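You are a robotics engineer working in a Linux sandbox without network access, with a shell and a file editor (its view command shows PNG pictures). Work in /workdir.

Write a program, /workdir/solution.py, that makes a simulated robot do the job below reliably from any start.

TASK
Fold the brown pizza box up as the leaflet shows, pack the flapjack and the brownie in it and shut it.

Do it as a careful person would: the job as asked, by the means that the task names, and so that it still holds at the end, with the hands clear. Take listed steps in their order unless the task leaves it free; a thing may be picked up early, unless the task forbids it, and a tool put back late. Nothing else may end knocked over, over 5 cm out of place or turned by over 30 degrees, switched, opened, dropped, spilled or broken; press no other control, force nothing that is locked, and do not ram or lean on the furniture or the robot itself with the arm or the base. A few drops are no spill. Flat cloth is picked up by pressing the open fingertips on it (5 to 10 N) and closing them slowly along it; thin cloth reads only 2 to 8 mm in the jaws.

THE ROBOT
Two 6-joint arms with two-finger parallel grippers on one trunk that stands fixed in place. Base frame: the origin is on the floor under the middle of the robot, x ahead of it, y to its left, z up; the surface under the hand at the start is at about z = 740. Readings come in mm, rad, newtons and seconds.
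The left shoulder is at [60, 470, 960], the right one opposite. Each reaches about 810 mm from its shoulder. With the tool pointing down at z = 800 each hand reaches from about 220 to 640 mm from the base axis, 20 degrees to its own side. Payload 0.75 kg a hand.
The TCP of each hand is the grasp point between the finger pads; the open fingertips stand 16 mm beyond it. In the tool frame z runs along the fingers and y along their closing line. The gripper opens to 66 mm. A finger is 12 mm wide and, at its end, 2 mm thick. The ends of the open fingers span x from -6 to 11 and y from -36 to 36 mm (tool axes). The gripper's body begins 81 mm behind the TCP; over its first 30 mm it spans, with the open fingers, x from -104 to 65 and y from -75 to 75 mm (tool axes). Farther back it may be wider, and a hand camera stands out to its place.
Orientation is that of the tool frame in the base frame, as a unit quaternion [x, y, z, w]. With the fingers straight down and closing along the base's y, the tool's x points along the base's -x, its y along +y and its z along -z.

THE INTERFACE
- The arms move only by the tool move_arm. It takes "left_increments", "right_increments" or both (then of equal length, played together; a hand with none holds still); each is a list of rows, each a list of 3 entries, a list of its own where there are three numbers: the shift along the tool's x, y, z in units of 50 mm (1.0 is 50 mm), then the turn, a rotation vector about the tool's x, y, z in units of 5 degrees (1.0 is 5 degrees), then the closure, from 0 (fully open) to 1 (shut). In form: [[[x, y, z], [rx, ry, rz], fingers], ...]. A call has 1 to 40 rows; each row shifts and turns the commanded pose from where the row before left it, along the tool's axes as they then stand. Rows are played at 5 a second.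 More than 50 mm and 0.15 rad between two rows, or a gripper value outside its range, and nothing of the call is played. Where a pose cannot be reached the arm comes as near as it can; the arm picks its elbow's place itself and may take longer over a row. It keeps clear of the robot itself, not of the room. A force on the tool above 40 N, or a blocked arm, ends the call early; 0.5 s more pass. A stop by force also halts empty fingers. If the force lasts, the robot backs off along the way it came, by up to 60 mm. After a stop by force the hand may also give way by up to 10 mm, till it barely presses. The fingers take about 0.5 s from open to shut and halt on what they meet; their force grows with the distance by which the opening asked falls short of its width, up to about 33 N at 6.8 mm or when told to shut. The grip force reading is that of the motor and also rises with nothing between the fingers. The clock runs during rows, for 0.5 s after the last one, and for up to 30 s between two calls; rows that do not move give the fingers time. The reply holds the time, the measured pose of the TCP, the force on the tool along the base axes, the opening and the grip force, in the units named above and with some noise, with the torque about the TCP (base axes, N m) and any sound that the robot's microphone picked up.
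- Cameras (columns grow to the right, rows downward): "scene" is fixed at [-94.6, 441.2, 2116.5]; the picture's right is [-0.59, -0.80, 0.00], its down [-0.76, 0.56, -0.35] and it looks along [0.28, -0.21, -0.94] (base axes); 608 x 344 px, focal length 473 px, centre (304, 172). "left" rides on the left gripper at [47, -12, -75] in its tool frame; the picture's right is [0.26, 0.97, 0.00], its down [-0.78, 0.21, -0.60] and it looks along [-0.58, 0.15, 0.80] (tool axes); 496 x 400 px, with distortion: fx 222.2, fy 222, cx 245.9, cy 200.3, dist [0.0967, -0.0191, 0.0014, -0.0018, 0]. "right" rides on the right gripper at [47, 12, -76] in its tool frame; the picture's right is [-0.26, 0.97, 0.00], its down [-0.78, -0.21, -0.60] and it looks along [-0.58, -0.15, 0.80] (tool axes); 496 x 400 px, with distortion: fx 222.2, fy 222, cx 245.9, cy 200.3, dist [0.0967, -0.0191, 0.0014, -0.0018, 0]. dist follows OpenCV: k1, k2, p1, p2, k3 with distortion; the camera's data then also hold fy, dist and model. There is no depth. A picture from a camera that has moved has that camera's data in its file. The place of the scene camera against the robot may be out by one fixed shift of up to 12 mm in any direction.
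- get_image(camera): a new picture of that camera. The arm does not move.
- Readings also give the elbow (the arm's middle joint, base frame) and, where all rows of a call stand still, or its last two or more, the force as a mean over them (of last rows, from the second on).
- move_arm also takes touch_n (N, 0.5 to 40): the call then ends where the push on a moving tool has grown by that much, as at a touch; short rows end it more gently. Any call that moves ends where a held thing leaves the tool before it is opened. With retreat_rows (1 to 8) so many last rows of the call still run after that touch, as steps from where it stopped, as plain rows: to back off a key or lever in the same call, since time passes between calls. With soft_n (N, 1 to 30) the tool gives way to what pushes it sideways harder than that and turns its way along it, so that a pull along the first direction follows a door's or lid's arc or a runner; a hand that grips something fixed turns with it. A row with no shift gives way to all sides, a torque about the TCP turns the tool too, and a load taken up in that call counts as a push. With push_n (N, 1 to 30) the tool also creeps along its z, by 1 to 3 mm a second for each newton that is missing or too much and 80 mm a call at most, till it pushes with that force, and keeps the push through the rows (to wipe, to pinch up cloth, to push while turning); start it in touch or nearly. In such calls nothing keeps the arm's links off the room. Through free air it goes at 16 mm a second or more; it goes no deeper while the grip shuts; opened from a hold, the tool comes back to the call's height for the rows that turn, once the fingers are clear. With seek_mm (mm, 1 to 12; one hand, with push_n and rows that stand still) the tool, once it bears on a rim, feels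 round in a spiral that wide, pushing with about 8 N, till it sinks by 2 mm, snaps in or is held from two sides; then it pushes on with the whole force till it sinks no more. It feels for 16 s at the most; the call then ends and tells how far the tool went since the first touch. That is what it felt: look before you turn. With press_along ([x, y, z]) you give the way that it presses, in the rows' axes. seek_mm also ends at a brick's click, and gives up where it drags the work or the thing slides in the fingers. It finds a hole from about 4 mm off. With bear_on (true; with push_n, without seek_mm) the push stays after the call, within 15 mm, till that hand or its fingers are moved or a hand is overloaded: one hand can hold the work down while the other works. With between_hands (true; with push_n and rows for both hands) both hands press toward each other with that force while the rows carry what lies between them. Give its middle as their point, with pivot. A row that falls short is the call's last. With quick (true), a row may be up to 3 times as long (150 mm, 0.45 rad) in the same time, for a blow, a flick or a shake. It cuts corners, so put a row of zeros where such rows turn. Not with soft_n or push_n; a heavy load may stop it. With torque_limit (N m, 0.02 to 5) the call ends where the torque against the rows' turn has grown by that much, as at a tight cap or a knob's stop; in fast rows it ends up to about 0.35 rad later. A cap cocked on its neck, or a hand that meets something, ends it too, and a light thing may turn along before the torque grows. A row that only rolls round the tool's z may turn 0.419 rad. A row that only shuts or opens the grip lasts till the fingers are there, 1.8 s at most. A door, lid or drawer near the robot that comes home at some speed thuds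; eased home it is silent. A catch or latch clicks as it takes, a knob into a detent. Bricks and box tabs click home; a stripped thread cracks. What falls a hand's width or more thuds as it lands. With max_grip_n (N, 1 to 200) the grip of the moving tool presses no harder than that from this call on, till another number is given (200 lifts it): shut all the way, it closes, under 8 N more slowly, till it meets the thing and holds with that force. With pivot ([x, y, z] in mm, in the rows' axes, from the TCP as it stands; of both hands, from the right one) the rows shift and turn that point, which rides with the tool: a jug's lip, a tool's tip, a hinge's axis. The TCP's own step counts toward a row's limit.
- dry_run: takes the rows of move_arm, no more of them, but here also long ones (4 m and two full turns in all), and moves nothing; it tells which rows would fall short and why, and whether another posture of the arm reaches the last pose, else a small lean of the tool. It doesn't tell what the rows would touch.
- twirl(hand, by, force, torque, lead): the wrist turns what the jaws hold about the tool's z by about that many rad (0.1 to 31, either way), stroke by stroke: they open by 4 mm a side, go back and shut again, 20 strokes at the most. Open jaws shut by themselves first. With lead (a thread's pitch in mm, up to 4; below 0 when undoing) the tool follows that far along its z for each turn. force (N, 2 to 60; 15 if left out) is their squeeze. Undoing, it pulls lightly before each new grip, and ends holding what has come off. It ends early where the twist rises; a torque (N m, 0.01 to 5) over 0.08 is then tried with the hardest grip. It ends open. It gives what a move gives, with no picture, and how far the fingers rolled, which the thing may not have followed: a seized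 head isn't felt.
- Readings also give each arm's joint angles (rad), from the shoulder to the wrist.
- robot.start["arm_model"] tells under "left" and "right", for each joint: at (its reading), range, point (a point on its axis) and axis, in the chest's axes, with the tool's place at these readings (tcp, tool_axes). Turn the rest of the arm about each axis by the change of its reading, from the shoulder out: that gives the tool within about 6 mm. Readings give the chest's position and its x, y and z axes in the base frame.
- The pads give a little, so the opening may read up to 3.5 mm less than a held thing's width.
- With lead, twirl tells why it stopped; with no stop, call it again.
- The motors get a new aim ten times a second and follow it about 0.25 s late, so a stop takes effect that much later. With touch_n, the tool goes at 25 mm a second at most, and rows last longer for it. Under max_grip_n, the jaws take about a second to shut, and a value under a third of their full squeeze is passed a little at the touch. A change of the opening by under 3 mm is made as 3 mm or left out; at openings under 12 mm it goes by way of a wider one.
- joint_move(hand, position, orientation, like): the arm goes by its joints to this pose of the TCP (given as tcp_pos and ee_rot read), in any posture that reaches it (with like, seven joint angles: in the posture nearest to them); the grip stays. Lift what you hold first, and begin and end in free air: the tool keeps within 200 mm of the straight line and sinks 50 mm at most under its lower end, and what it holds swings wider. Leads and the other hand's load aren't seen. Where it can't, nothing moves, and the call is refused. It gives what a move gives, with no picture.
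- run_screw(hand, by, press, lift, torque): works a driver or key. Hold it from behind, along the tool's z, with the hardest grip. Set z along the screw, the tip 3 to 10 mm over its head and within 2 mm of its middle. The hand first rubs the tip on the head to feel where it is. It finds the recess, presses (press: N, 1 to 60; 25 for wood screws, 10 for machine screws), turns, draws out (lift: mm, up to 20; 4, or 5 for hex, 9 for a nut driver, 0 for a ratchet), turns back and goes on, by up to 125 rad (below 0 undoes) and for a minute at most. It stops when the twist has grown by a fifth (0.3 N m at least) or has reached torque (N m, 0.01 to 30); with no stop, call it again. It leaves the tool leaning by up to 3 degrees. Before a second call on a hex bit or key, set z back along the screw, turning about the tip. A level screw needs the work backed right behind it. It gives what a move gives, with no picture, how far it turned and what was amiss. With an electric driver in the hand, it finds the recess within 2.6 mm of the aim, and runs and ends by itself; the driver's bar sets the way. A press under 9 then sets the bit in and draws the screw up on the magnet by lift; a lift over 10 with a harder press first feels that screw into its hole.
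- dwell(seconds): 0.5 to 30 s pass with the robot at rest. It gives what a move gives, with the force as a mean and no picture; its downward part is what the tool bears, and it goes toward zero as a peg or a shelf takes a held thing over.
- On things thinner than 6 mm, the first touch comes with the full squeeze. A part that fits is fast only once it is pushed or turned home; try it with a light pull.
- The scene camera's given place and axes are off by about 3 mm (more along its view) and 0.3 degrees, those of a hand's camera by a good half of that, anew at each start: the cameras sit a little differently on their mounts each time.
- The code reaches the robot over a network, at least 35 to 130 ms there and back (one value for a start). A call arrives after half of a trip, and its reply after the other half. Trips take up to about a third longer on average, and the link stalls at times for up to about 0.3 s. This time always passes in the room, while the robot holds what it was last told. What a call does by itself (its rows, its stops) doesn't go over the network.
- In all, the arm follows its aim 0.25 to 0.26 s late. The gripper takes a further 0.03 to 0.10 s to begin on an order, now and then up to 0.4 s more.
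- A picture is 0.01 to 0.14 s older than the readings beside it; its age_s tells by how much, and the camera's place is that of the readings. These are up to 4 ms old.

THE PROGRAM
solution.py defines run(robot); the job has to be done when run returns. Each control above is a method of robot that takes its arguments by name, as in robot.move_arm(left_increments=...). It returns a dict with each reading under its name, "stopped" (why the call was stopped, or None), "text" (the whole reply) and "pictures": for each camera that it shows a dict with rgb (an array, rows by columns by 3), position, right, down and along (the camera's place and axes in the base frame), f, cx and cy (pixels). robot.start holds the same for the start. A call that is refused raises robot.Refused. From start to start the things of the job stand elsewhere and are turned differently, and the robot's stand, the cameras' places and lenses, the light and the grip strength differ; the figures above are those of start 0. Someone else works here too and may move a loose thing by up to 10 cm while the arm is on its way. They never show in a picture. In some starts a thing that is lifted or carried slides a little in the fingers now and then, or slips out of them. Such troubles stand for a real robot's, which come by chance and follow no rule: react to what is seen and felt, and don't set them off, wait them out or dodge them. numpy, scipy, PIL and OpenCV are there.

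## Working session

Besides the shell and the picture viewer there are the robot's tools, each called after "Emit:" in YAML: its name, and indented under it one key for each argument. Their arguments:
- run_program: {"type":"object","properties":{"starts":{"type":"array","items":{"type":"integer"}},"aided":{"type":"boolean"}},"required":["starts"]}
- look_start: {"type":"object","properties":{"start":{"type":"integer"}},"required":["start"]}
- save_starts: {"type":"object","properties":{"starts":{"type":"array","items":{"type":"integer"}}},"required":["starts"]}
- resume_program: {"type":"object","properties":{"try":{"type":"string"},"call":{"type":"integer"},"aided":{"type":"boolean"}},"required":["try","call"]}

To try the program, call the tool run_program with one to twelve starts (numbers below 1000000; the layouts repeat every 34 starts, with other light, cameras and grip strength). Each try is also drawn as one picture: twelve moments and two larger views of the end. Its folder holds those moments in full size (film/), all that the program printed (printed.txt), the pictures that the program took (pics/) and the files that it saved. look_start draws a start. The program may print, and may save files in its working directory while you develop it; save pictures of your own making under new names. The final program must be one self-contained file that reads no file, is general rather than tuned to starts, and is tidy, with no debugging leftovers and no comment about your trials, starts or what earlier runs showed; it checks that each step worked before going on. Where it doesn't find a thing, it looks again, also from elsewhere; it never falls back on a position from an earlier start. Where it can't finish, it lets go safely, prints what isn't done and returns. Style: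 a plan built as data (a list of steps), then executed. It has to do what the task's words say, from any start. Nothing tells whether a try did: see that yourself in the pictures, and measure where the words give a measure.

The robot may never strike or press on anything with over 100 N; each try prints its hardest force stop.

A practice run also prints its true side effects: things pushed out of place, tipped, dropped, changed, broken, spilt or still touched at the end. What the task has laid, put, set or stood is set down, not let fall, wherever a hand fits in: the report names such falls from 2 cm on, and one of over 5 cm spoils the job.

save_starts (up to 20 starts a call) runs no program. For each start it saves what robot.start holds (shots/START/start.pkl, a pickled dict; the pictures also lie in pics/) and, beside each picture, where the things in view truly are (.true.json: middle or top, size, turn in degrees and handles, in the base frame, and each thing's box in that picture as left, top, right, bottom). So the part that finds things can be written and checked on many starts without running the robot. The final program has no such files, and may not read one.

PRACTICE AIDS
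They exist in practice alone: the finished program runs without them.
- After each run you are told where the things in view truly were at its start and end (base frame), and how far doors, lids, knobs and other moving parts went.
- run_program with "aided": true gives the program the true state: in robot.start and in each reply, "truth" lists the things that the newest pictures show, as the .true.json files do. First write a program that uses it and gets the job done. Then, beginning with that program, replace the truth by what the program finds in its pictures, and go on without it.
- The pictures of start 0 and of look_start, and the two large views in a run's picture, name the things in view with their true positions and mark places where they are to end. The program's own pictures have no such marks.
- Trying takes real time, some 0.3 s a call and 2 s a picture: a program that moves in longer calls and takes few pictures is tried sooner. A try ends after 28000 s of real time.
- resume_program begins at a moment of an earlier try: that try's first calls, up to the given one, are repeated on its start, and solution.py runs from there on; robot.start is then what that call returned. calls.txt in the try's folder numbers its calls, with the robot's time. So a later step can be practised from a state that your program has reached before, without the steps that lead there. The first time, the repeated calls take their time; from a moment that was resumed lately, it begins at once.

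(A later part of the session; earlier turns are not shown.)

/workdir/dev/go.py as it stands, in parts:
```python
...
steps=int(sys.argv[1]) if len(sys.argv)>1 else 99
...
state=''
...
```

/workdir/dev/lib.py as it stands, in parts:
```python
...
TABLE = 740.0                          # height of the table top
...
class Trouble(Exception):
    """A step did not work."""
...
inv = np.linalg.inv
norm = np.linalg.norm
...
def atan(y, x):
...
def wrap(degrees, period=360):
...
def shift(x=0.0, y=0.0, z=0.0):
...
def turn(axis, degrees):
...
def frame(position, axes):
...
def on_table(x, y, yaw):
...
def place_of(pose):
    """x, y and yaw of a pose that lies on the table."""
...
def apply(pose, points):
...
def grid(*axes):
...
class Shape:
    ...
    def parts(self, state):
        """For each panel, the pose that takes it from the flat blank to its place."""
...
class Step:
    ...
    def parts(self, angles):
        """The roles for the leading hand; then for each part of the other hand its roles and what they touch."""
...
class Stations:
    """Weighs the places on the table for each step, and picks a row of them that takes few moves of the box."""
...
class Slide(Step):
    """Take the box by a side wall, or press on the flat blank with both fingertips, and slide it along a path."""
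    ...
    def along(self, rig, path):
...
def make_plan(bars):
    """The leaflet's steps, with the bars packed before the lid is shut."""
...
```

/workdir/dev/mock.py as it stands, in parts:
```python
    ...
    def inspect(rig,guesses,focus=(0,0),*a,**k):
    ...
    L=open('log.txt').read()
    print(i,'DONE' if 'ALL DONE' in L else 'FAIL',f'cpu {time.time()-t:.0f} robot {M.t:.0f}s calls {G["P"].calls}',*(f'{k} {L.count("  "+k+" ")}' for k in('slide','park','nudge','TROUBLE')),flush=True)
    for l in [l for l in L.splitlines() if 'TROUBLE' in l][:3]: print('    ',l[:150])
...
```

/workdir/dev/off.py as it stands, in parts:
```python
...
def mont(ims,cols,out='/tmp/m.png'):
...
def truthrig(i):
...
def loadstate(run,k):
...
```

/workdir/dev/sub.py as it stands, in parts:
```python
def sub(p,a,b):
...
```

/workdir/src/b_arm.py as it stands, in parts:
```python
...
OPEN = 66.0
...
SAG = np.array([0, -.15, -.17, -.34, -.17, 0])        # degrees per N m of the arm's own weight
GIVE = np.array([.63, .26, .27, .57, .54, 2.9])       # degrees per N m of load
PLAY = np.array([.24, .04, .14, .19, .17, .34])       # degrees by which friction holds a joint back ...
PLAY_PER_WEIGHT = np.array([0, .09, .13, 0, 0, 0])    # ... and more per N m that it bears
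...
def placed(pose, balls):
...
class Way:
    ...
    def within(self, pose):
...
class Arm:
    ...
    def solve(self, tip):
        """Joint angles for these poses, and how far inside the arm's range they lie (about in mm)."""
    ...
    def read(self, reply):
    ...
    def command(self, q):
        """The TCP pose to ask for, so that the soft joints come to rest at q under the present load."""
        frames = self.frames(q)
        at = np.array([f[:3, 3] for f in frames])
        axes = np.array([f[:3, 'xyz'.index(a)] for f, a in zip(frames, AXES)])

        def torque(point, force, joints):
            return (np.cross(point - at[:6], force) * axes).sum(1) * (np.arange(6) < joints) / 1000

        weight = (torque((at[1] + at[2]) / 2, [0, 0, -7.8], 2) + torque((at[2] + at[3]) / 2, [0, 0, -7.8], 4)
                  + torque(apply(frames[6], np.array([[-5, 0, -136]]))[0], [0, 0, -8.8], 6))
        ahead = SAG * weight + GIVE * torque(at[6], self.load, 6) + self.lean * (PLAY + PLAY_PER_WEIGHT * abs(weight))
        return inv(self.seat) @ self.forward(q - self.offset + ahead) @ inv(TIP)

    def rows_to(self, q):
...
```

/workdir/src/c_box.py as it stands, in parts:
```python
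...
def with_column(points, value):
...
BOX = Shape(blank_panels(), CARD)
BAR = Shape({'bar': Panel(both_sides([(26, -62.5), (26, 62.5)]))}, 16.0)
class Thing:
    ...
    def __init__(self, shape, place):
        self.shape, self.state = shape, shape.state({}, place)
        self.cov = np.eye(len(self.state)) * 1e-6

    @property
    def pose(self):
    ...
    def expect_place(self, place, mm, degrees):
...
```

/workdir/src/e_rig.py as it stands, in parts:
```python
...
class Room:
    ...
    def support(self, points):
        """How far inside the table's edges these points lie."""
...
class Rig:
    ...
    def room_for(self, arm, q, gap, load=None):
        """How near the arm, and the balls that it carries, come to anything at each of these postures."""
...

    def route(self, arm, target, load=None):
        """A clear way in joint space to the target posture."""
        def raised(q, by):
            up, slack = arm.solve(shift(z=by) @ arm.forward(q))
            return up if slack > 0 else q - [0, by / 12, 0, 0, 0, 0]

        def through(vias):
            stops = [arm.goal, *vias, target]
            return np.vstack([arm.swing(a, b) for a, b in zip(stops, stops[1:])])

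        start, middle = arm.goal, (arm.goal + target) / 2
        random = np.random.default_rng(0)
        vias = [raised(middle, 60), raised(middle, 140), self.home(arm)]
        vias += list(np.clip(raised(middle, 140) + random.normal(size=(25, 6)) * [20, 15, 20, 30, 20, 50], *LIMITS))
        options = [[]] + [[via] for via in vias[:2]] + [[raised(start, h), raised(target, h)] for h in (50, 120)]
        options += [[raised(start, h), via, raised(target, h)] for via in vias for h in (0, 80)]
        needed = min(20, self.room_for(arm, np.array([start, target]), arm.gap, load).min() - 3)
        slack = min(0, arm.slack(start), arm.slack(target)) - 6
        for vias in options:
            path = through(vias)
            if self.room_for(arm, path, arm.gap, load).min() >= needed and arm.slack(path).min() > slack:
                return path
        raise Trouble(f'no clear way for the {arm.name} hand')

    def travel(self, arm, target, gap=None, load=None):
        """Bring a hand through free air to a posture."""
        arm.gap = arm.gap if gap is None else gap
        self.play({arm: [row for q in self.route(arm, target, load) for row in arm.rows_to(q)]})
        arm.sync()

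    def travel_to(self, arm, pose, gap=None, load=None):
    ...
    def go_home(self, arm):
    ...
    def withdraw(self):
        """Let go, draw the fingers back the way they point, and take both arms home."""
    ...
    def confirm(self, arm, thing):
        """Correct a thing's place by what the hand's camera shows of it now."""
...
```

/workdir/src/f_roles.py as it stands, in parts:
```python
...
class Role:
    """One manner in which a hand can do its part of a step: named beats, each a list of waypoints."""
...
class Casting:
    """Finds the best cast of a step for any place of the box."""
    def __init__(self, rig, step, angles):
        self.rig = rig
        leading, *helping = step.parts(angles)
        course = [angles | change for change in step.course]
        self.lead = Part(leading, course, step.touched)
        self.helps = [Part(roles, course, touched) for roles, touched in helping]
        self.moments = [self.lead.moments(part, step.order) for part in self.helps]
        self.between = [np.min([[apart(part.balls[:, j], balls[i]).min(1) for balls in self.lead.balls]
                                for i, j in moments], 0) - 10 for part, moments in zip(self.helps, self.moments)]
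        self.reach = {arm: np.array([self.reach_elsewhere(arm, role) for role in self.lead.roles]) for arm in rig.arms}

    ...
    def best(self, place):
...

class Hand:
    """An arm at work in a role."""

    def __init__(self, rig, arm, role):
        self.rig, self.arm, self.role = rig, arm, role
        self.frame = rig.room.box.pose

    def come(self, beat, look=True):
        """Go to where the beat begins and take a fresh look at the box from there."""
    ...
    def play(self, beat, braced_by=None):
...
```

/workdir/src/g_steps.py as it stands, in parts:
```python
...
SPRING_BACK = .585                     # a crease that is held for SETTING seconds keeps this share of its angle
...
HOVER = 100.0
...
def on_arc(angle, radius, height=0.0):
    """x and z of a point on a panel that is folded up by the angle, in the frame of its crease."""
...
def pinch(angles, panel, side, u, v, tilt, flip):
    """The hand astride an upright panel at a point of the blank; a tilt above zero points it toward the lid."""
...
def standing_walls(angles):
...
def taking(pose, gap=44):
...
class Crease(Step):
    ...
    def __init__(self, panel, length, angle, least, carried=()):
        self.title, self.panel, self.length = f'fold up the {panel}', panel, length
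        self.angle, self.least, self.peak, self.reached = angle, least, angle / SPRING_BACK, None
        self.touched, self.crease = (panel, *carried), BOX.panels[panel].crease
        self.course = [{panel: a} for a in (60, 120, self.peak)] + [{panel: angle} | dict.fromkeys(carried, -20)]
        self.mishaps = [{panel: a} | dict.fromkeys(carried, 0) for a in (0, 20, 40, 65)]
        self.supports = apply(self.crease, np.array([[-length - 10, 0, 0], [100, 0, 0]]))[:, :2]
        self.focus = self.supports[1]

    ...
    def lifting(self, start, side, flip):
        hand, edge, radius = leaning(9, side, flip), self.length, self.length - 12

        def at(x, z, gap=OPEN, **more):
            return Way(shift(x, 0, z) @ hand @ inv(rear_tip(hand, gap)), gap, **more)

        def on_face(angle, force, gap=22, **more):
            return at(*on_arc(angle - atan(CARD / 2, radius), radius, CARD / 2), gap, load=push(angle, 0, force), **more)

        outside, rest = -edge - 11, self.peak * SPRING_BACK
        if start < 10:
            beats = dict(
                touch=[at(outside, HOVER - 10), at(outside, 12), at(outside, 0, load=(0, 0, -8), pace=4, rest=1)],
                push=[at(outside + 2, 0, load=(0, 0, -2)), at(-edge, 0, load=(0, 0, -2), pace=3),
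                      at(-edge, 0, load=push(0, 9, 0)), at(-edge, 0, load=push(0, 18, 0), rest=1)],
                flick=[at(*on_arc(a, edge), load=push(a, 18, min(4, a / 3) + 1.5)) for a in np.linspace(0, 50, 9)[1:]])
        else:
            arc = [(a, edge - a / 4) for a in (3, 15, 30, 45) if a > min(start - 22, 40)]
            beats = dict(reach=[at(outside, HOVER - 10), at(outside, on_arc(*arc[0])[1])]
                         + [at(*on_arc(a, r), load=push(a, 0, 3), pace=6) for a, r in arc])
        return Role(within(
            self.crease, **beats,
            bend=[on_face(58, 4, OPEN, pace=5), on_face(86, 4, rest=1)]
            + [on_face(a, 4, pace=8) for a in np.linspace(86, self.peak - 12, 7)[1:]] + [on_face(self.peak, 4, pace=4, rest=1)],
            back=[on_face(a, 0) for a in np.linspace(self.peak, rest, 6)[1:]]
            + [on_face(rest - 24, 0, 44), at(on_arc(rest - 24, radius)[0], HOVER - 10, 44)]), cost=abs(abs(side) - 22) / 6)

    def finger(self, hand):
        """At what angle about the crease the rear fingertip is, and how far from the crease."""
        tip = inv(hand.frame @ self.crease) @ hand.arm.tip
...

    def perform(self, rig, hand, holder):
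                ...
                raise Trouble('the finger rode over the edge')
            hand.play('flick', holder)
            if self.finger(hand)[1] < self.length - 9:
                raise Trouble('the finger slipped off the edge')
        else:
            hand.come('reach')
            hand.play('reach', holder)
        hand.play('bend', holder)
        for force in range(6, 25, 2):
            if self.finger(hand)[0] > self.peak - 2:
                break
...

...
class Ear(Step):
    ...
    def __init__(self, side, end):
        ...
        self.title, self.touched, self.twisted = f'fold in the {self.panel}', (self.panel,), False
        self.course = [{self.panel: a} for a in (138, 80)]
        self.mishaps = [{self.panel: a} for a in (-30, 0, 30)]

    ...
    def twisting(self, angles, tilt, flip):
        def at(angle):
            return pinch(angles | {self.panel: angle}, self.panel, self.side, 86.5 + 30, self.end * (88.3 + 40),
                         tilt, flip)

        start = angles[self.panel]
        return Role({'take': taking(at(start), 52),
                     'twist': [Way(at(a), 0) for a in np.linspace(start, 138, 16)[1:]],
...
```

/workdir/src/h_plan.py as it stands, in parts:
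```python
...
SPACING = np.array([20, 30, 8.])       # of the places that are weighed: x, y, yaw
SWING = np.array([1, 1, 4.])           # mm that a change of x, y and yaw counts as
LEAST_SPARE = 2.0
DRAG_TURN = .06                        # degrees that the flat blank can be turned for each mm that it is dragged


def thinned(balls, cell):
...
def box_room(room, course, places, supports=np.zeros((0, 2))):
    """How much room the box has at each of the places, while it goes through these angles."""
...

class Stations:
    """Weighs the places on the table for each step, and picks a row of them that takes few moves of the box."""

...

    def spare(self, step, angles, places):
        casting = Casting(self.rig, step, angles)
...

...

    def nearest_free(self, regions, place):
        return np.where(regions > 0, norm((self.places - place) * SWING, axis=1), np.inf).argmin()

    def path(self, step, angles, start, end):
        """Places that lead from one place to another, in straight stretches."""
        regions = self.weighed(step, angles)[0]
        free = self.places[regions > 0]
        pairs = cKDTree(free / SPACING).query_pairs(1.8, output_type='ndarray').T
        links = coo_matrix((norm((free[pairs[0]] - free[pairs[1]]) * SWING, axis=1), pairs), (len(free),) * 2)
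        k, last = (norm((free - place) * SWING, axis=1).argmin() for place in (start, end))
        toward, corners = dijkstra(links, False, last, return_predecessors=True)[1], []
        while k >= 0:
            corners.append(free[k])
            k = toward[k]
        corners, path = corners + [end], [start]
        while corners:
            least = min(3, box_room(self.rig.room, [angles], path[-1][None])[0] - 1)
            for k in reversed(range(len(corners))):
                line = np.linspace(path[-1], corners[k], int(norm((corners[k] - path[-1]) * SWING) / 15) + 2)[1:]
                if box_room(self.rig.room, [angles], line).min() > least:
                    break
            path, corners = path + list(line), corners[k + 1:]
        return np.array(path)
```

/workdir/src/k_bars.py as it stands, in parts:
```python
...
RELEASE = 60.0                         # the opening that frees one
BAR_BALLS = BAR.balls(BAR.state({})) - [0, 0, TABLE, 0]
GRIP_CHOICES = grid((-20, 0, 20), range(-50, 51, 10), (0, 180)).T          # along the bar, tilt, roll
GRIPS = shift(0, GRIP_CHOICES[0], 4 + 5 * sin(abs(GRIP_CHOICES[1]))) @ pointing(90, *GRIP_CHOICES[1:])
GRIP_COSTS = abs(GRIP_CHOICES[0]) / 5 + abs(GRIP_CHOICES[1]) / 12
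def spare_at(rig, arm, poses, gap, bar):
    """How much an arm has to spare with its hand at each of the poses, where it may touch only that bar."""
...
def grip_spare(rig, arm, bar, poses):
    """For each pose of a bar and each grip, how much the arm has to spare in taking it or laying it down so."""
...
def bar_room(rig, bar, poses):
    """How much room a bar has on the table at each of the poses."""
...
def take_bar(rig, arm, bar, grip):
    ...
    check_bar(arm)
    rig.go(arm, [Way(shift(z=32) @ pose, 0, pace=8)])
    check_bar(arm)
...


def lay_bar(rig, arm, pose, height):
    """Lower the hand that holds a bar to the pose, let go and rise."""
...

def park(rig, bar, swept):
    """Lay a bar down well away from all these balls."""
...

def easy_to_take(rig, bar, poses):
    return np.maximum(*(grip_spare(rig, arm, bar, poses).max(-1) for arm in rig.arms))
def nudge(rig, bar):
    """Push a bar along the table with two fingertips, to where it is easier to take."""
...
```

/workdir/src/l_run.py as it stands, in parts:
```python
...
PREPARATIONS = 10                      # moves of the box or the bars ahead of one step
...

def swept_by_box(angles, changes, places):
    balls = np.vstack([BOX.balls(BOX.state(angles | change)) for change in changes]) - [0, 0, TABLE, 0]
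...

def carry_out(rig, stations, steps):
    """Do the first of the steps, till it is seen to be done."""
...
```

```bash
cd /workdir
cat > /tmp/e.py <<'E'
from sub import sub
sub('b_arm.py','''        ahead = SAG * weight + GIVE * torque(at[6], self.load, 6) + self.lean * (PLAY + PLAY_PER_WEIGHT * abs(weight))
''','''        give = GIVE * torque(at[6], self.load, 6)
        give /= max(1, abs(give).max() / MOST_GIVE)
        ahead = SAG * weight + give + self.lean * (PLAY + PLAY_PER_WEIGHT * abs(weight))
''')
sub('b_arm.py','''PLAY = np''','''MOST_GIVE = 5.2                                       # with more, the arm counts as blocked
PLAY = np''')
s=open('src/g_steps.py').read()
a=s.index("        outside, rest = -edge - 11");b=s.index("    def finger(self, hand):")
s=s[:a]+'''        def under_edge(angle):
            x, z = on_arc(angle, edge)
            return at(x + 1, max(z - 14, 1), load=(4, 0, 1.5 * (z > 15)), pace=6)

        outside, rest, beats = -edge - 11, self.peak * SPRING_BACK, {}
        above = at(outside, HOVER - 10)
        if start < 10:
            beats = dict(
                touch=[above, at(outside, 12), at(outside, 0, load=(0, 0, -6), pace=4, rest=1)],
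                push=[at(outside + 2, 0, load=(0, 0, -2)), at(-edge, 0, load=(0, 0, -2), pace=3),
                      at(-edge, 0, load=push(0, 9, 0)), at(-edge, 0, load=push(0, 17, 0), rest=1)],
                flick=[at(*on_arc(a, edge), load=push(a, 17, min(4, a / 3) + 1.5)) for a in np.linspace(0, 50, 9)[1:]])
            above, start = at(*on_arc(42, edge + 30)), 20
        arc = [under_edge(a) for a in (15, 25, 35, 45, 60, 75) if a > min(start - 12, 50)]
        return Role(within(
            self.crease, **beats,
            reach=[above, at(outside - 4, 40), at(outside, on_arc(max(start - 12, 0), edge)[1] / 2 + 1, pace=10)],
            bend=arc + [on_face(88, 4, rest=1)] + [on_face(a, 4, pace=8) for a in np.linspace(88, self.peak - 12, 7)[1:]]
            + [on_face(self.peak, 4, pace=4, rest=1)],
            back=[on_face(a, 0) for a in np.linspace(self.peak, rest, 6)[1:]]
            + [on_face(rest - 24, 0, 44), at(on_arc(rest - 24, radius)[0], HOVER - 10, 44)]), cost=abs(abs(side) - 22) / 6)

'''+s[b:]
open('src/g_steps.py','w').write(s)
sub('g_steps.py','''            hand.play('flick', holder)
            if self.finger(hand)[1] < self.length - 9:
                raise Trouble('the finger slipped off the edge')
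        else:
            hand.come('reach')
            hand.play('reach', holder)
        hand.play('bend', holder)
''','''            hand.play('flick', holder)
            if self.finger(hand)[1] < self.length - 9:
                raise Trouble('the finger slipped off the edge')
        else:
            hand.come('reach')
        hand.play('reach', holder)
        hand.play('bend', holder)
''')
sub('g_steps.py',"dict.fromkeys(carried, -20)]","dict.fromkeys(carried, -30)]")
sub('g_steps.py','''        def at(angle):
            return pinch(angles | {self.panel: angle}, self.panel, self.side, 86.5 + 30, self.end * (88.3 + 40),
                         tilt, flip)

        start = angles[self.panel]
        return Role({'take': taking(at(start), 52),''','''        def at(angle, wall=90):
            return pinch({self.panel: angle, self.wall: wall}, self.panel, self.side, 86.5 + 30, self.end * (88.3 + 40),
                         tilt, flip)

        start = angles[self.panel]
        return Role({'take': taking(at(start, angles[self.wall]), 58),''')
sub('g_steps.py','''        self.course = [{self.panel: a} for a in (138, 80)]
        self.mishaps = [{self.panel: a} for a in (-30, 0, 30)]''','''        self.wall = f'{side} wall'
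        self.course = [{self.panel: a, self.wall: 90} for a in (138, 80)]
        self.mishaps = [{self.panel: a} for a in (-45, -15, 15)]''')

# bars in planning
sub('f_roles.py','''        self.reach = {arm''','''        low = self.lead.balls.reshape(-1, 4)
        self.floor = np.vstack([low[low[:, 2] - low[:, 3] < BAR.thickness + 4], floor_balls(course)])
        self.reach = {arm''')
sub('f_roles.py','''class Hand:''','''def floor_balls(course):
    """Balls along the panels that come as low as a bar's top at some time, in the box's frame."""
    balls = np.vstack([BOX.balls(BOX.state(angles)) for angles in course]) - [0, 0, TABLE, 0]
    return balls[balls[:, 2] < BAR.thickness + 8]


class Hand:''')
s=open('src/h_plan.py').read()
a=s.index("class Stations:")
s=s[:a]+'''def bar_gap(bar_poses, floor, box_poses):
    """The gap between a bar and some balls that lie in the box's frame, as seen from above."""
    points = apply(inv(box_poses) @ bar_poses, with_column(BAR.border[0], 0))
    return cKDTree(floor[:, :2]).query(points[..., :2])[0].min(-1)


def crowding(bars, floor, places, gap=BAR_GAP):
    """For each bar and each place of the box, whether the bar is in the way of those balls."""
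    return np.array([bar_gap(bar.pose, floor, on_table(*places.T)) < gap for bar in bars]).reshape(-1, len(places))


'''+s[a:]
open('src/h_plan.py','w').write(s)
sub('h_plan.py','''LEAST_SPARE = 2.0
''','''LEAST_SPARE = 2.0
BAR_GAP = 20.0                         # a bar that comes nearer than this to the work is in its way
''')
s=open('src/h_plan.py').read()
a=s.index("    def spare(self, step, angles, places):");b=s.index("    def nearest_free")
s=s[:a]+'''    def spare(self, casting, step, angles, places):
        room = box_room(self.rig.room, [angles | change for change in step.course], places, step.supports)
        return np.array([min(spare, casting.best(place).spare) if spare > 0 else 0 for place, spare in zip(places, room)])

    def weighed(self, step, angles):
        """The places that are free before the step, in numbered regions, what each has to spare for the step,
        and the floor that the step needs."""
        key = step, isinstance(step, Pack) and tuple(np.round(step.bar.state / 10))
        if key not in self.known:
            casting, free = Casting(self.rig, step, angles), box_room(self.rig.room, [angles], self.places) > 3
            regions = ndimage.label(free.reshape(self.shape), np.ones((3, 3, 3)))[0].ravel()
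            spare = np.zeros(len(free))
            spare[free] = self.spare(casting, step, angles, self.places[free])
            self.known[key] = regions, spare, casting.floor
        return self.known[key]

    def choose(self, steps, moves):
        """A place for each of the steps. The more moves the first has had, the less another is worth."""
        here, angles, bars = self.rig.room.box.state[:3], self.rig.room.box.angles, list(self.rig.room.bars)
        places = np.vstack([self.places, here])
        reached, total, crowded, history = np.array([len(self.places)]), np.zeros(1), np.zeros((len(bars), 1), bool), []
        for step in steps:
            regions, spare, floor = self.weighed(step, angles)
            regions = np.r_[regions, regions[self.nearest_free(regions, here)]]
            staying = reached[-1] == len(self.places)
            spare = np.r_[spare, self.spare(Casting(self.rig, step, angles), step, angles, here[None]) if staying else 0]
            able = np.flatnonzero(spare >= LEAST_SPARE)
            far = cdist(places[able] * SWING, places[reached] * SWING)
            possible = (regions[able, None] == regions[reached]) & (able[:, None] < len(self.places))
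            if not standing_walls(angles):
                turned = abs(places[able, None, 2] - places[reached, 2])
                possible &= turned < SPACING[2] / 2 + DRAG_TURN * cdist(places[able, :2], places[reached, :2])
            moving = np.where(possible, 3 + far / 150 + (0 if history else 2 * moves), np.inf)
            gaps = np.where(able < len(self.places), BAR_GAP + 10, BAR_GAP)
            crowds = crowding(bars, floor, places[able], gaps)
            parking = np.einsum('b,bn,bm->nm', [bar.parking for bar in bars], crowds, ~crowded)
            costs = total + np.where(far < 1e-6, 0, moving) + parking
            if not np.isfinite(costs).any():
                raise Trouble(f'no place on the table to {step.title}')
            history.append((able, costs.argmin(1)))
            crowded = crowded[:, costs.argmin(1)] | crowds
            reached, total = able, costs.min(1) + np.maximum(16 - spare[able], 0) ** 2 / 20
            angles = angles | step.course[-1]
        k, row = total.argmin(), []
        for able, before in reversed(history):
            row.insert(0, places[able[k]])
            k = before[k]
        return row

'''+s[b:]
a=s.index("    def path(")
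s=s[:a]+'''    def path(self, step, angles, start, end):
        """Places that lead from one place to another, in straight stretches, and round the bars if that can be."""
        room, floor = self.rig.room, floor_balls([angles])
        free = self.places[self.weighed(step, angles)[0] > 0]
        hindrance = 1 + 8 * crowding(room.bars, floor, free).sum(0)
        a, b = cKDTree(free / SPACING).query_pairs(1.8, output_type='ndarray').T
        lengths = norm((free[a] - free[b]) * SWING, axis=1) * (hindrance[a] + hindrance[b])
        k, last = (norm((free - place) * SWING, axis=1).argmin() for place in (start, end))
        toward, corners = dijkstra(coo_matrix((lengths, (a, b)), (len(free),) * 2), False, last, True)[1], []
        while k >= 0:
            corners.append(free[k])
            k = toward[k]
        corners, path = corners + [end], [start]
        avoided = [bar for bar in room.bars if not crowding([bar], floor, np.array(corners[1:] or corners)).any()]
        while corners:
            least = min(3, box_room(room, [angles], path[-1][None])[0] - 1)
            for k in reversed(range(len(corners))):
                line = np.linspace(path[-1], corners[k], int(norm((corners[k] - path[-1]) * SWING) / 15) + 2)[1:]
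                if box_room(room, [angles], line).min() > least and not crowding(avoided, floor, line[1:], BAR_GAP - 4).any():
                    break
            path, corners = path + list(line), corners[k + 1:]
        return np.array(path)
'''
open('src/h_plan.py','w').write(s)
sub('h_plan.py',".reshape(-1, len(places))",".reshape(len(bars), len(places))")
sub('h_plan.py',"for bar in bars]).reshape","for bar in bars], bool).reshape")
sub('c_box.py','''        self.cov = np.eye(len(self.state)) * 1e-6
''','''        self.cov = np.eye(len(self.state)) * 1e-6
        self.parking = 6.0             # what it costs to lay it aside, where a move of the box costs about 3
''')

s=open('src/k_bars.py').read()
a=s.index("def park(");b=s.index("def easy_to_take")
s=s[:a]+'''def park(rig, bar, needs):
    """Lay a bar aside. Each need is a floor and the places of the box that it goes with; the first is at hand."""
    poses = on_table(*grid(range(200, 740, 30), range(-760, 800, 30), range(0, 180, 30)).T)
    poses = poses[rig.room.support(poses[:, :3, 3]) > 55]
    poses = poses[bar_room(rig, bar, poses) > 15]
    gaps = np.array([bar_gap(poses[:, None], thinned(floor, 12), on_table(*places.T)).min(1) for floor, places in needs])
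    clear = np.minimum.accumulate(gaps) > BAR_GAP + 14
    merit = 15 * clear.mean(0) + 10 * clear[-1] + gaps.min(0).clip(0, 80) / 8 - norm((poses - bar.pose)[:, :3, 3], axis=1) / 70
    poses, merit, options = poses[clear[0]], merit[clear[0]], []
    for arm in rig.arms:
        pick = grip_spare(rig, arm, bar, bar.pose)
        for k, about in itertools.product(np.flatnonzero(pick > 0), (0, 180)):
            targets = poses @ turn('z', about)
            spare = np.minimum(*(spare_at(rig, arm, shift(z=z) @ targets @ GRIPS[k], OPEN, bar) for z in (0, 50)))
            spare = np.minimum(spare - GRIP_COSTS[k], pick[k])
            turned = abs(wrap(atan(targets[:, 1, 0], targets[:, 0, 0]) - bar.state[2]))
            scores = np.where(spare > 0, merit - np.maximum(16 - spare, 0) ** 2 / 12 - turned / 40, -np.inf)
            options += [(scores[n], arm, GRIPS[k], targets[n]) for n in np.argsort(-scores)[:2] if spare[n] > 0]
    rig.room.bars.remove(bar)
    for _, arm, grip, target in sorted(options, key=lambda option: -option[0])[:30]:
        start, end = (arm.solve(shift(z=LIFT) @ pose @ grip)[0] for pose in (bar.pose, target))
        if rig.route(arm, start, end, 0, placed(inv(grip), BAR_BALLS)) is not None:
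            break
    else:
        rig.room.bars.append(bar)
        bar.parking *= 10
        return
    rig.room.bars.append(bar)
    take_bar(rig, arm, bar, grip)
    rig.travel_to(arm, shift(z=LIFT) @ target @ grip, load=placed(inv(grip), BAR_BALLS))
    lay_bar(rig, arm, target @ grip, 50)
    bar.expect_place(place_of(target), 6, 4)
    rig.room.bars.append(bar)
    rig.confirm(arm, bar)
    rig.go_home(arm)


'''+s[b:]
s=s.replace("shift(z=32)","shift(z=LIFT)").replace("BAR_BALLS = ","LIFT = 35.0\nBAR_BALLS = ")
open('src/k_bars.py','w').write(s)
sub('e_rig.py','''    def route(self, arm, target, load=None):
        """A clear way in joint space to the target posture."""''','''    def route(self, arm, start, target, gap, load=None):
        """A clear way in joint space from one posture to another, or None."""''')
sub('e_rig.py',"stops = [arm.goal, *vias, target]","stops = [start, *vias, target]")
sub('e_rig.py',"start, middle = arm.goal, (arm.goal + target) / 2","middle = (start + target) / 2")
sub('e_rig.py',"np.array([start, target]), arm.gap, load)","np.array([start, target]), gap, load)")
sub('e_rig.py',"self.room_for(arm, path, arm.gap, load)","self.room_for(arm, path, gap, load)")
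sub('e_rig.py',"""        raise Trouble(f'no clear way for the {arm.name} hand')
""","""        return None
""")
sub('e_rig.py',"""        self.play({arm: [row for q in self.route(arm, target, load) for row in arm.rows_to(q)]})
""","""        path = self.route(arm, arm.goal, target, arm.gap, load)
        if path is None:
            raise Trouble(f'no clear way for the {arm.name} hand')
        self.play({arm: [row for q in path for row in arm.rows_to(q)]})
""")
s=open('src/l_run.py').read()
a=s.index("def swept_by_box");b=s.index("def carry_out")
s=s[:a]+'''def needs_of(stations, steps, row, place, angles):
    """The floor that each move of the box and each step needs, and the places of the box that go with it."""
    needs = []
    for step, station in zip(steps, row):
        needs += [(floor_balls([angles]), np.linspace(place, station, 5)), (stations.weighed(step, angles)[2], station[None])]
        place, angles = station, angles | step.course[-1]
    return needs


def prepare(rig, stations, steps):
    """Bring the box to where the first of the steps can be done, with no bar in the way. Gives its cast."""
    room, moves = rig.room, 0
    for _ in range(PREPARATIONS):
        awkward = [bar for bar in room.bars if easy_to_take(rig, bar, bar.pose) < 6]
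        if awkward:
            nudge(rig, awkward[0])
            continue
        row, here, angles = stations.choose(steps, moves), room.box.state[:3].copy(), room.box.angles
        there = np.allclose(row[0], here)
        if there:
            floor, path = stations.weighed(steps[0], angles)[2], here[None]
        else:
            floor, path = floor_balls([angles]), stations.path(steps[0], angles, here, row[0])
        gaps = [bar_gap(bar.pose, floor, on_table(*path.T)) for bar in room.bars]
        in_the_way = [bar for bar, gap in zip(room.bars, gaps) if gap.min() < min(BAR_GAP - 6, np.inf if there else gap[0] - 3)]
        if in_the_way:
            park(rig, in_the_way[0], [(floor, path)] + needs_of(stations, steps, row, here, angles))
        elif there:
            return Casting(rig, steps[0], angles).best(here)
        else:
            Slide().along(rig, path)
            rig.withdraw()
            inspect(rig, [{}])
            moves += 1
    raise Trouble('the box did not get to its place')


'''+s[b:]
open('src/l_run.py','w').write(s)
sub('/workdir/dev/mock.py',"'DONE' if 'ALL DONE' in L else 'FAIL'","'FAIL' if 'FAILED' in L else 'done'")
E
./py /tmp/e.py; python3 dev/go.py 99 1; export OMP_NUM_THREADS=1; (./py dev/mock.py 12 24 3 > /tmp/o1 2>&1 &  ./py dev/mock.py 7 0 9 > /tmp/o2 2>&1; wait); cat /tmp/o1 /tmp/o2
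```

```text
12 done cpu 80 robot 879s calls 304 slide 4 park 1 nudge 0 TROUBLE 0
fold in the right front ear: the box did not get to its place
fold in the right front ear: the box did not get to its place
fold in the right front ear: the box did not get to its place
fold in the right front ear: the box did not get to its place
24 FAIL cpu 137 robot 197s calls 71 slide 1 park 41 nudge 0 TROUBLE 4
     [58 169s]   TROUBLE in prepare: the box did not get to its place 
     [61 176s]   TROUBLE in prepare: the box did not get to its place 
     [64 183s]   TROUBLE in prepare: the box did not get to its place 
     FAILED Traceback (most recent call last):
  File "<string>", line 107, in run
  File "<string>", line 2055, in carry_out
sol.Trouble: could not fold in the right front ear

[71 197s] end 

3 done cpu 92 robot 778s calls 275 slide 2 park 0 nudge 1 TROUBLE 0
fold up the right wall: no clear way for the left hand
7 FAIL cpu 44 robot 58s calls 24 slide 0 park 2 nudge 0 TROUBLE 2
     [23 58s]   TROUBLE in park: no clear way for the left hand 
     [23 58s]   TROUBLE in withdraw: no clear way for the left hand 
     l last):
  File "<string>", line 107, in run
  File "<string>", line 2051, in carry_out
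  File "<string>", line 54, in g
  File "<string>", line 881, in withdraw
  File "<string>", line 869, in go_home
  File "<string>", line 853, in travel
sol.Trouble: no clear way for the left hand

[24 58s] end 

0 done cpu 87 robot 906s calls 321 slide 5 park 2 nudge 0 TROUBLE 0
fold up the left wall: the box did not get to its place
fold up the left wall: the box did not get to its place
fold up the left wall: the box did not get to its place
fold up the left wall: the box did not get to its place
9 FAIL cpu 84 robot 147s calls 62 slide 1 park 41 nudge 0 TROUBLE 4
     [39 102s]   TROUBLE in prepare: the box did not get to its place 
     [42 107s]   TROUBLE in prepare: the box did not get to its place 
     [45 112s]   TROUBLE in prepare: the box did not get to its place 
     FAILED Traceback (most recent call last):
  File "<string>", line 107, in run
  File "<string>", line 2055, in carry_out
sol.Trouble: could not fold up the left wall

[62 147s] end 
```

```bash
cd /workdir && cat >> dev/off.py <<'E'
def drawmap(rig,boxes=(),pts=(),s=.42):
    "top view: x up, y left"
    im=np.full((int(1000*s),int(1500*s),3),255,np.uint8)
    def px(p): p=np.atleast_2d(p);return np.round(np.c_[(900-p[:,1])*s,(950-p[:,0])*s]).astype(np.int32)
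    def poly(T,P,c,fill=False):
        q=px(apply(T,with_column(np.array(P,float),0)))
        cv2.fillPoly(im,[q],c) if fill else cv2.polylines(im,[q],True,c,1)
    L=rig.room.leaflet;poly(L,[(-450,-650),(250,-650),(250,650),(-450,650)],(225,225,225),1);poly(L,[(0,-210),(190,-210),(190,210),(0,210)],(200,120,0),1)
    poly(np.eye(4),[(175,-900),(175,900)],(0,0,0))
    for a in rig.arms: cv2.circle(im,tuple(map(int,px(a.shoulder)[0])),int(600*s),(150,150,150),1)
    for p,c in pts:
        for q in px(p): cv2.circle(im,tuple(map(int,q)),1,c,-1)
    for k,(st,c) in enumerate(list(boxes)+[(rig.room.box.state,(0,90,160))]):
        for part,pan in zip(BOX.parts(st),BOX.panels.values()): poly(part,pan.outline,c)
    for b in rig.room.bars: poly(b.pose,BAR.panels['bar'].outline,(0,0,200),1)
    return im
def mockstate(i,k):
    import shutil,os;os.makedirs('/workdir/runs/m',exist_ok=True);shutil.copy(f'/tmp/mock/{i}/state{k}.pkl','/workdir/runs/m/');r=loadstate('m',k);shutil.rmtree('/workdir/runs/m');return r
E
cat > /tmp/a.py <<'E'
from off import *
ims=[]
for i,k in ((24,2),(9,1),(7,0),(21,0)):
    rig,plan=mockstate(i,k)
    try:
        if i==21: raise Trouble('')
        st=Stations(rig);row=st.choose(plan,0);ang=rig.room.box.angles;B=[]
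        for s,p in zip(plan,row): B.append((BOX.state(ang,p),(0,160,0)));ang=ang|s.course[-1]
        print(i,np.unique(np.array(row),axis=0))
    except Trouble: B=[]
    ims.append(drawmap(rig,B))
mont(ims,2)
E
OMP_NUM_THREADS=1 ./py /tmp/a.py; head -24 /tmp/mock/7/log.txt | cut -c1-100
```

```text
24 [[ 360. -150.  -15.]
 [ 380.  -60.   17.]
 [ 400. -120.    1.]]
9 [[ 420.     0.    21.6]
 [ 440.   -90.    -2.4]
 [ 460.   -90.    21.6]
 [ 480.   -60.   -26.4]
 [ 500.  -120.    21.6]]
7 [[380. 180.  44.]
 [420.  60.  12.]
 [440.  60.  28.]
 [480.  30.  52.]
 [480.  60.  20.]
 [640. 120.  92.]]
[2 4s] survey [288. 333.  76.]  [array([ 506.,  -31., -117.]), array([ 658.,  119., -102.])] 
[2 4s] == 0 fold up the right wall
[2 4s]   park [ 506.  -31. -117.]
[7 14s]   took w51 f0 
[11 21s]   laid 
[12 24s]   parked [710. 290. -90.] 
[12 24s]   park [ 658.  119. -102.]
[18 40s]   took w51 f0 
[23 58s]   laid 
[23 58s]   TROUBLE in park: no clear way for the left hand 
[23 58s]   TROUBLE in withdraw: no clear way for the left hand 
FAILED Traceback (most recent call last):
  File "<string>", line 107, in run
  File "<string>", line 2051, in carry_out
  File "<string>", line 54, in g
  File "<string>", line 881, in withdraw
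  File "<string>", line 869, in go_home
  File "<string>", line 853, in travel
sol.Trouble: no clear way for the left hand

[24 58s] end 
```

View /tmp/m.png

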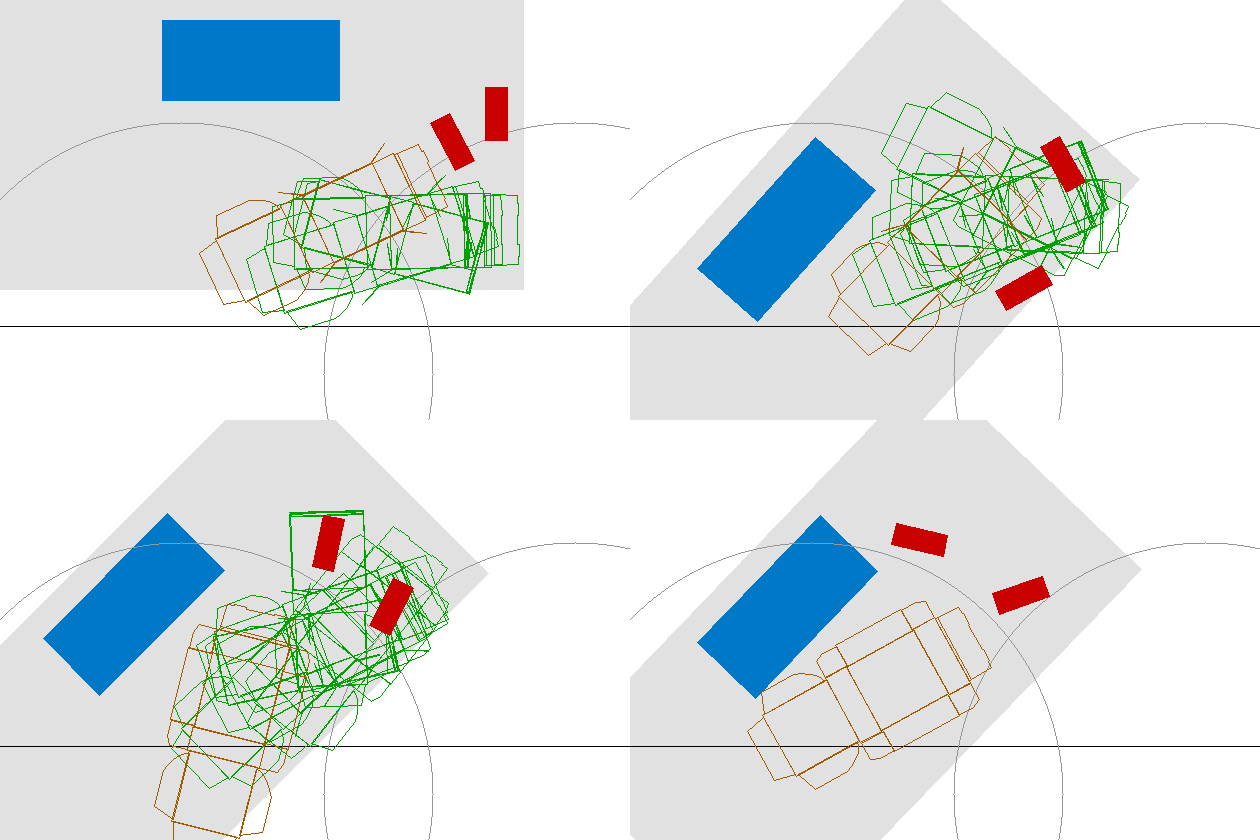

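```bash
cd /workdir && cat > /tmp/a.py <<'E'
from off import *
import lib,os
os.makedirs('/tmp/known',exist_ok=True)
for i in map(int,sys.argv[1:]):
    rig=truthrig(i);bars=rig.room.bars;plan=[s for s in make_plan(bars) if not isinstance(s,Pack)]
    rig.room.bars=[];st=Stations(rig);row=st.choose(plan,0);ang=rig.room.box.angles;B=[];here=rig.room.box.state[:3]
    needs=needs_of(st,plan,row,here,ang)
    for s,p in zip(plan,row): B.append((BOX.state(ang,p),(0,160,0)));ang=ang|s.course[-1]
    poses=on_table(*grid(range(200,740,30),range(-760,800,30),range(0,360,30)).T)
    poses=poses[rig.room.support(poses[:,:3,3])>55];poses=poses[bar_room(rig,None,poses)>15]
    gaps=np.array([bar_gap(poses[:,None],thinned(f,12),on_table(*p.T)).min(1) for f,p in needs]).min(0)
    poses=poses[gaps>34];pts=[]
    for arm,c in zip(rig.arms,((255,0,255),(0,0,0))):
        s=grip_spare(rig,arm,None,poses).max(-1);pts.append((poses[s>8][:,:2,3]+arm.side*4,c))
    rig.room.bars=bars;im=drawmap(rig,B,pts,.3);cv2.putText(im,str(i),(5,20),0,.7,(0,0,0));cv2.imwrite(f'/tmp/known/{i}.png',im)
E
export OMP_NUM_THREADS=1; (./py /tmp/a.py 1 7 9 21 24 17 > /tmp/o1 2>&1 &  ./py /tmp/a.py 4 13 31 32 23 14 > /tmp/o2 2>&1; wait); cat /tmp/o1 /tmp/o2; ./py -c "
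from off import *
mont([cv2.imread(f) for f in sorted(glob.glob('/tmp/known/*.png'))],3)"
```

```text
bash:  7343 Killed                     ./py /tmp/a.py 4 13 31 32 23 14 > /tmp/o2 2>&1
```

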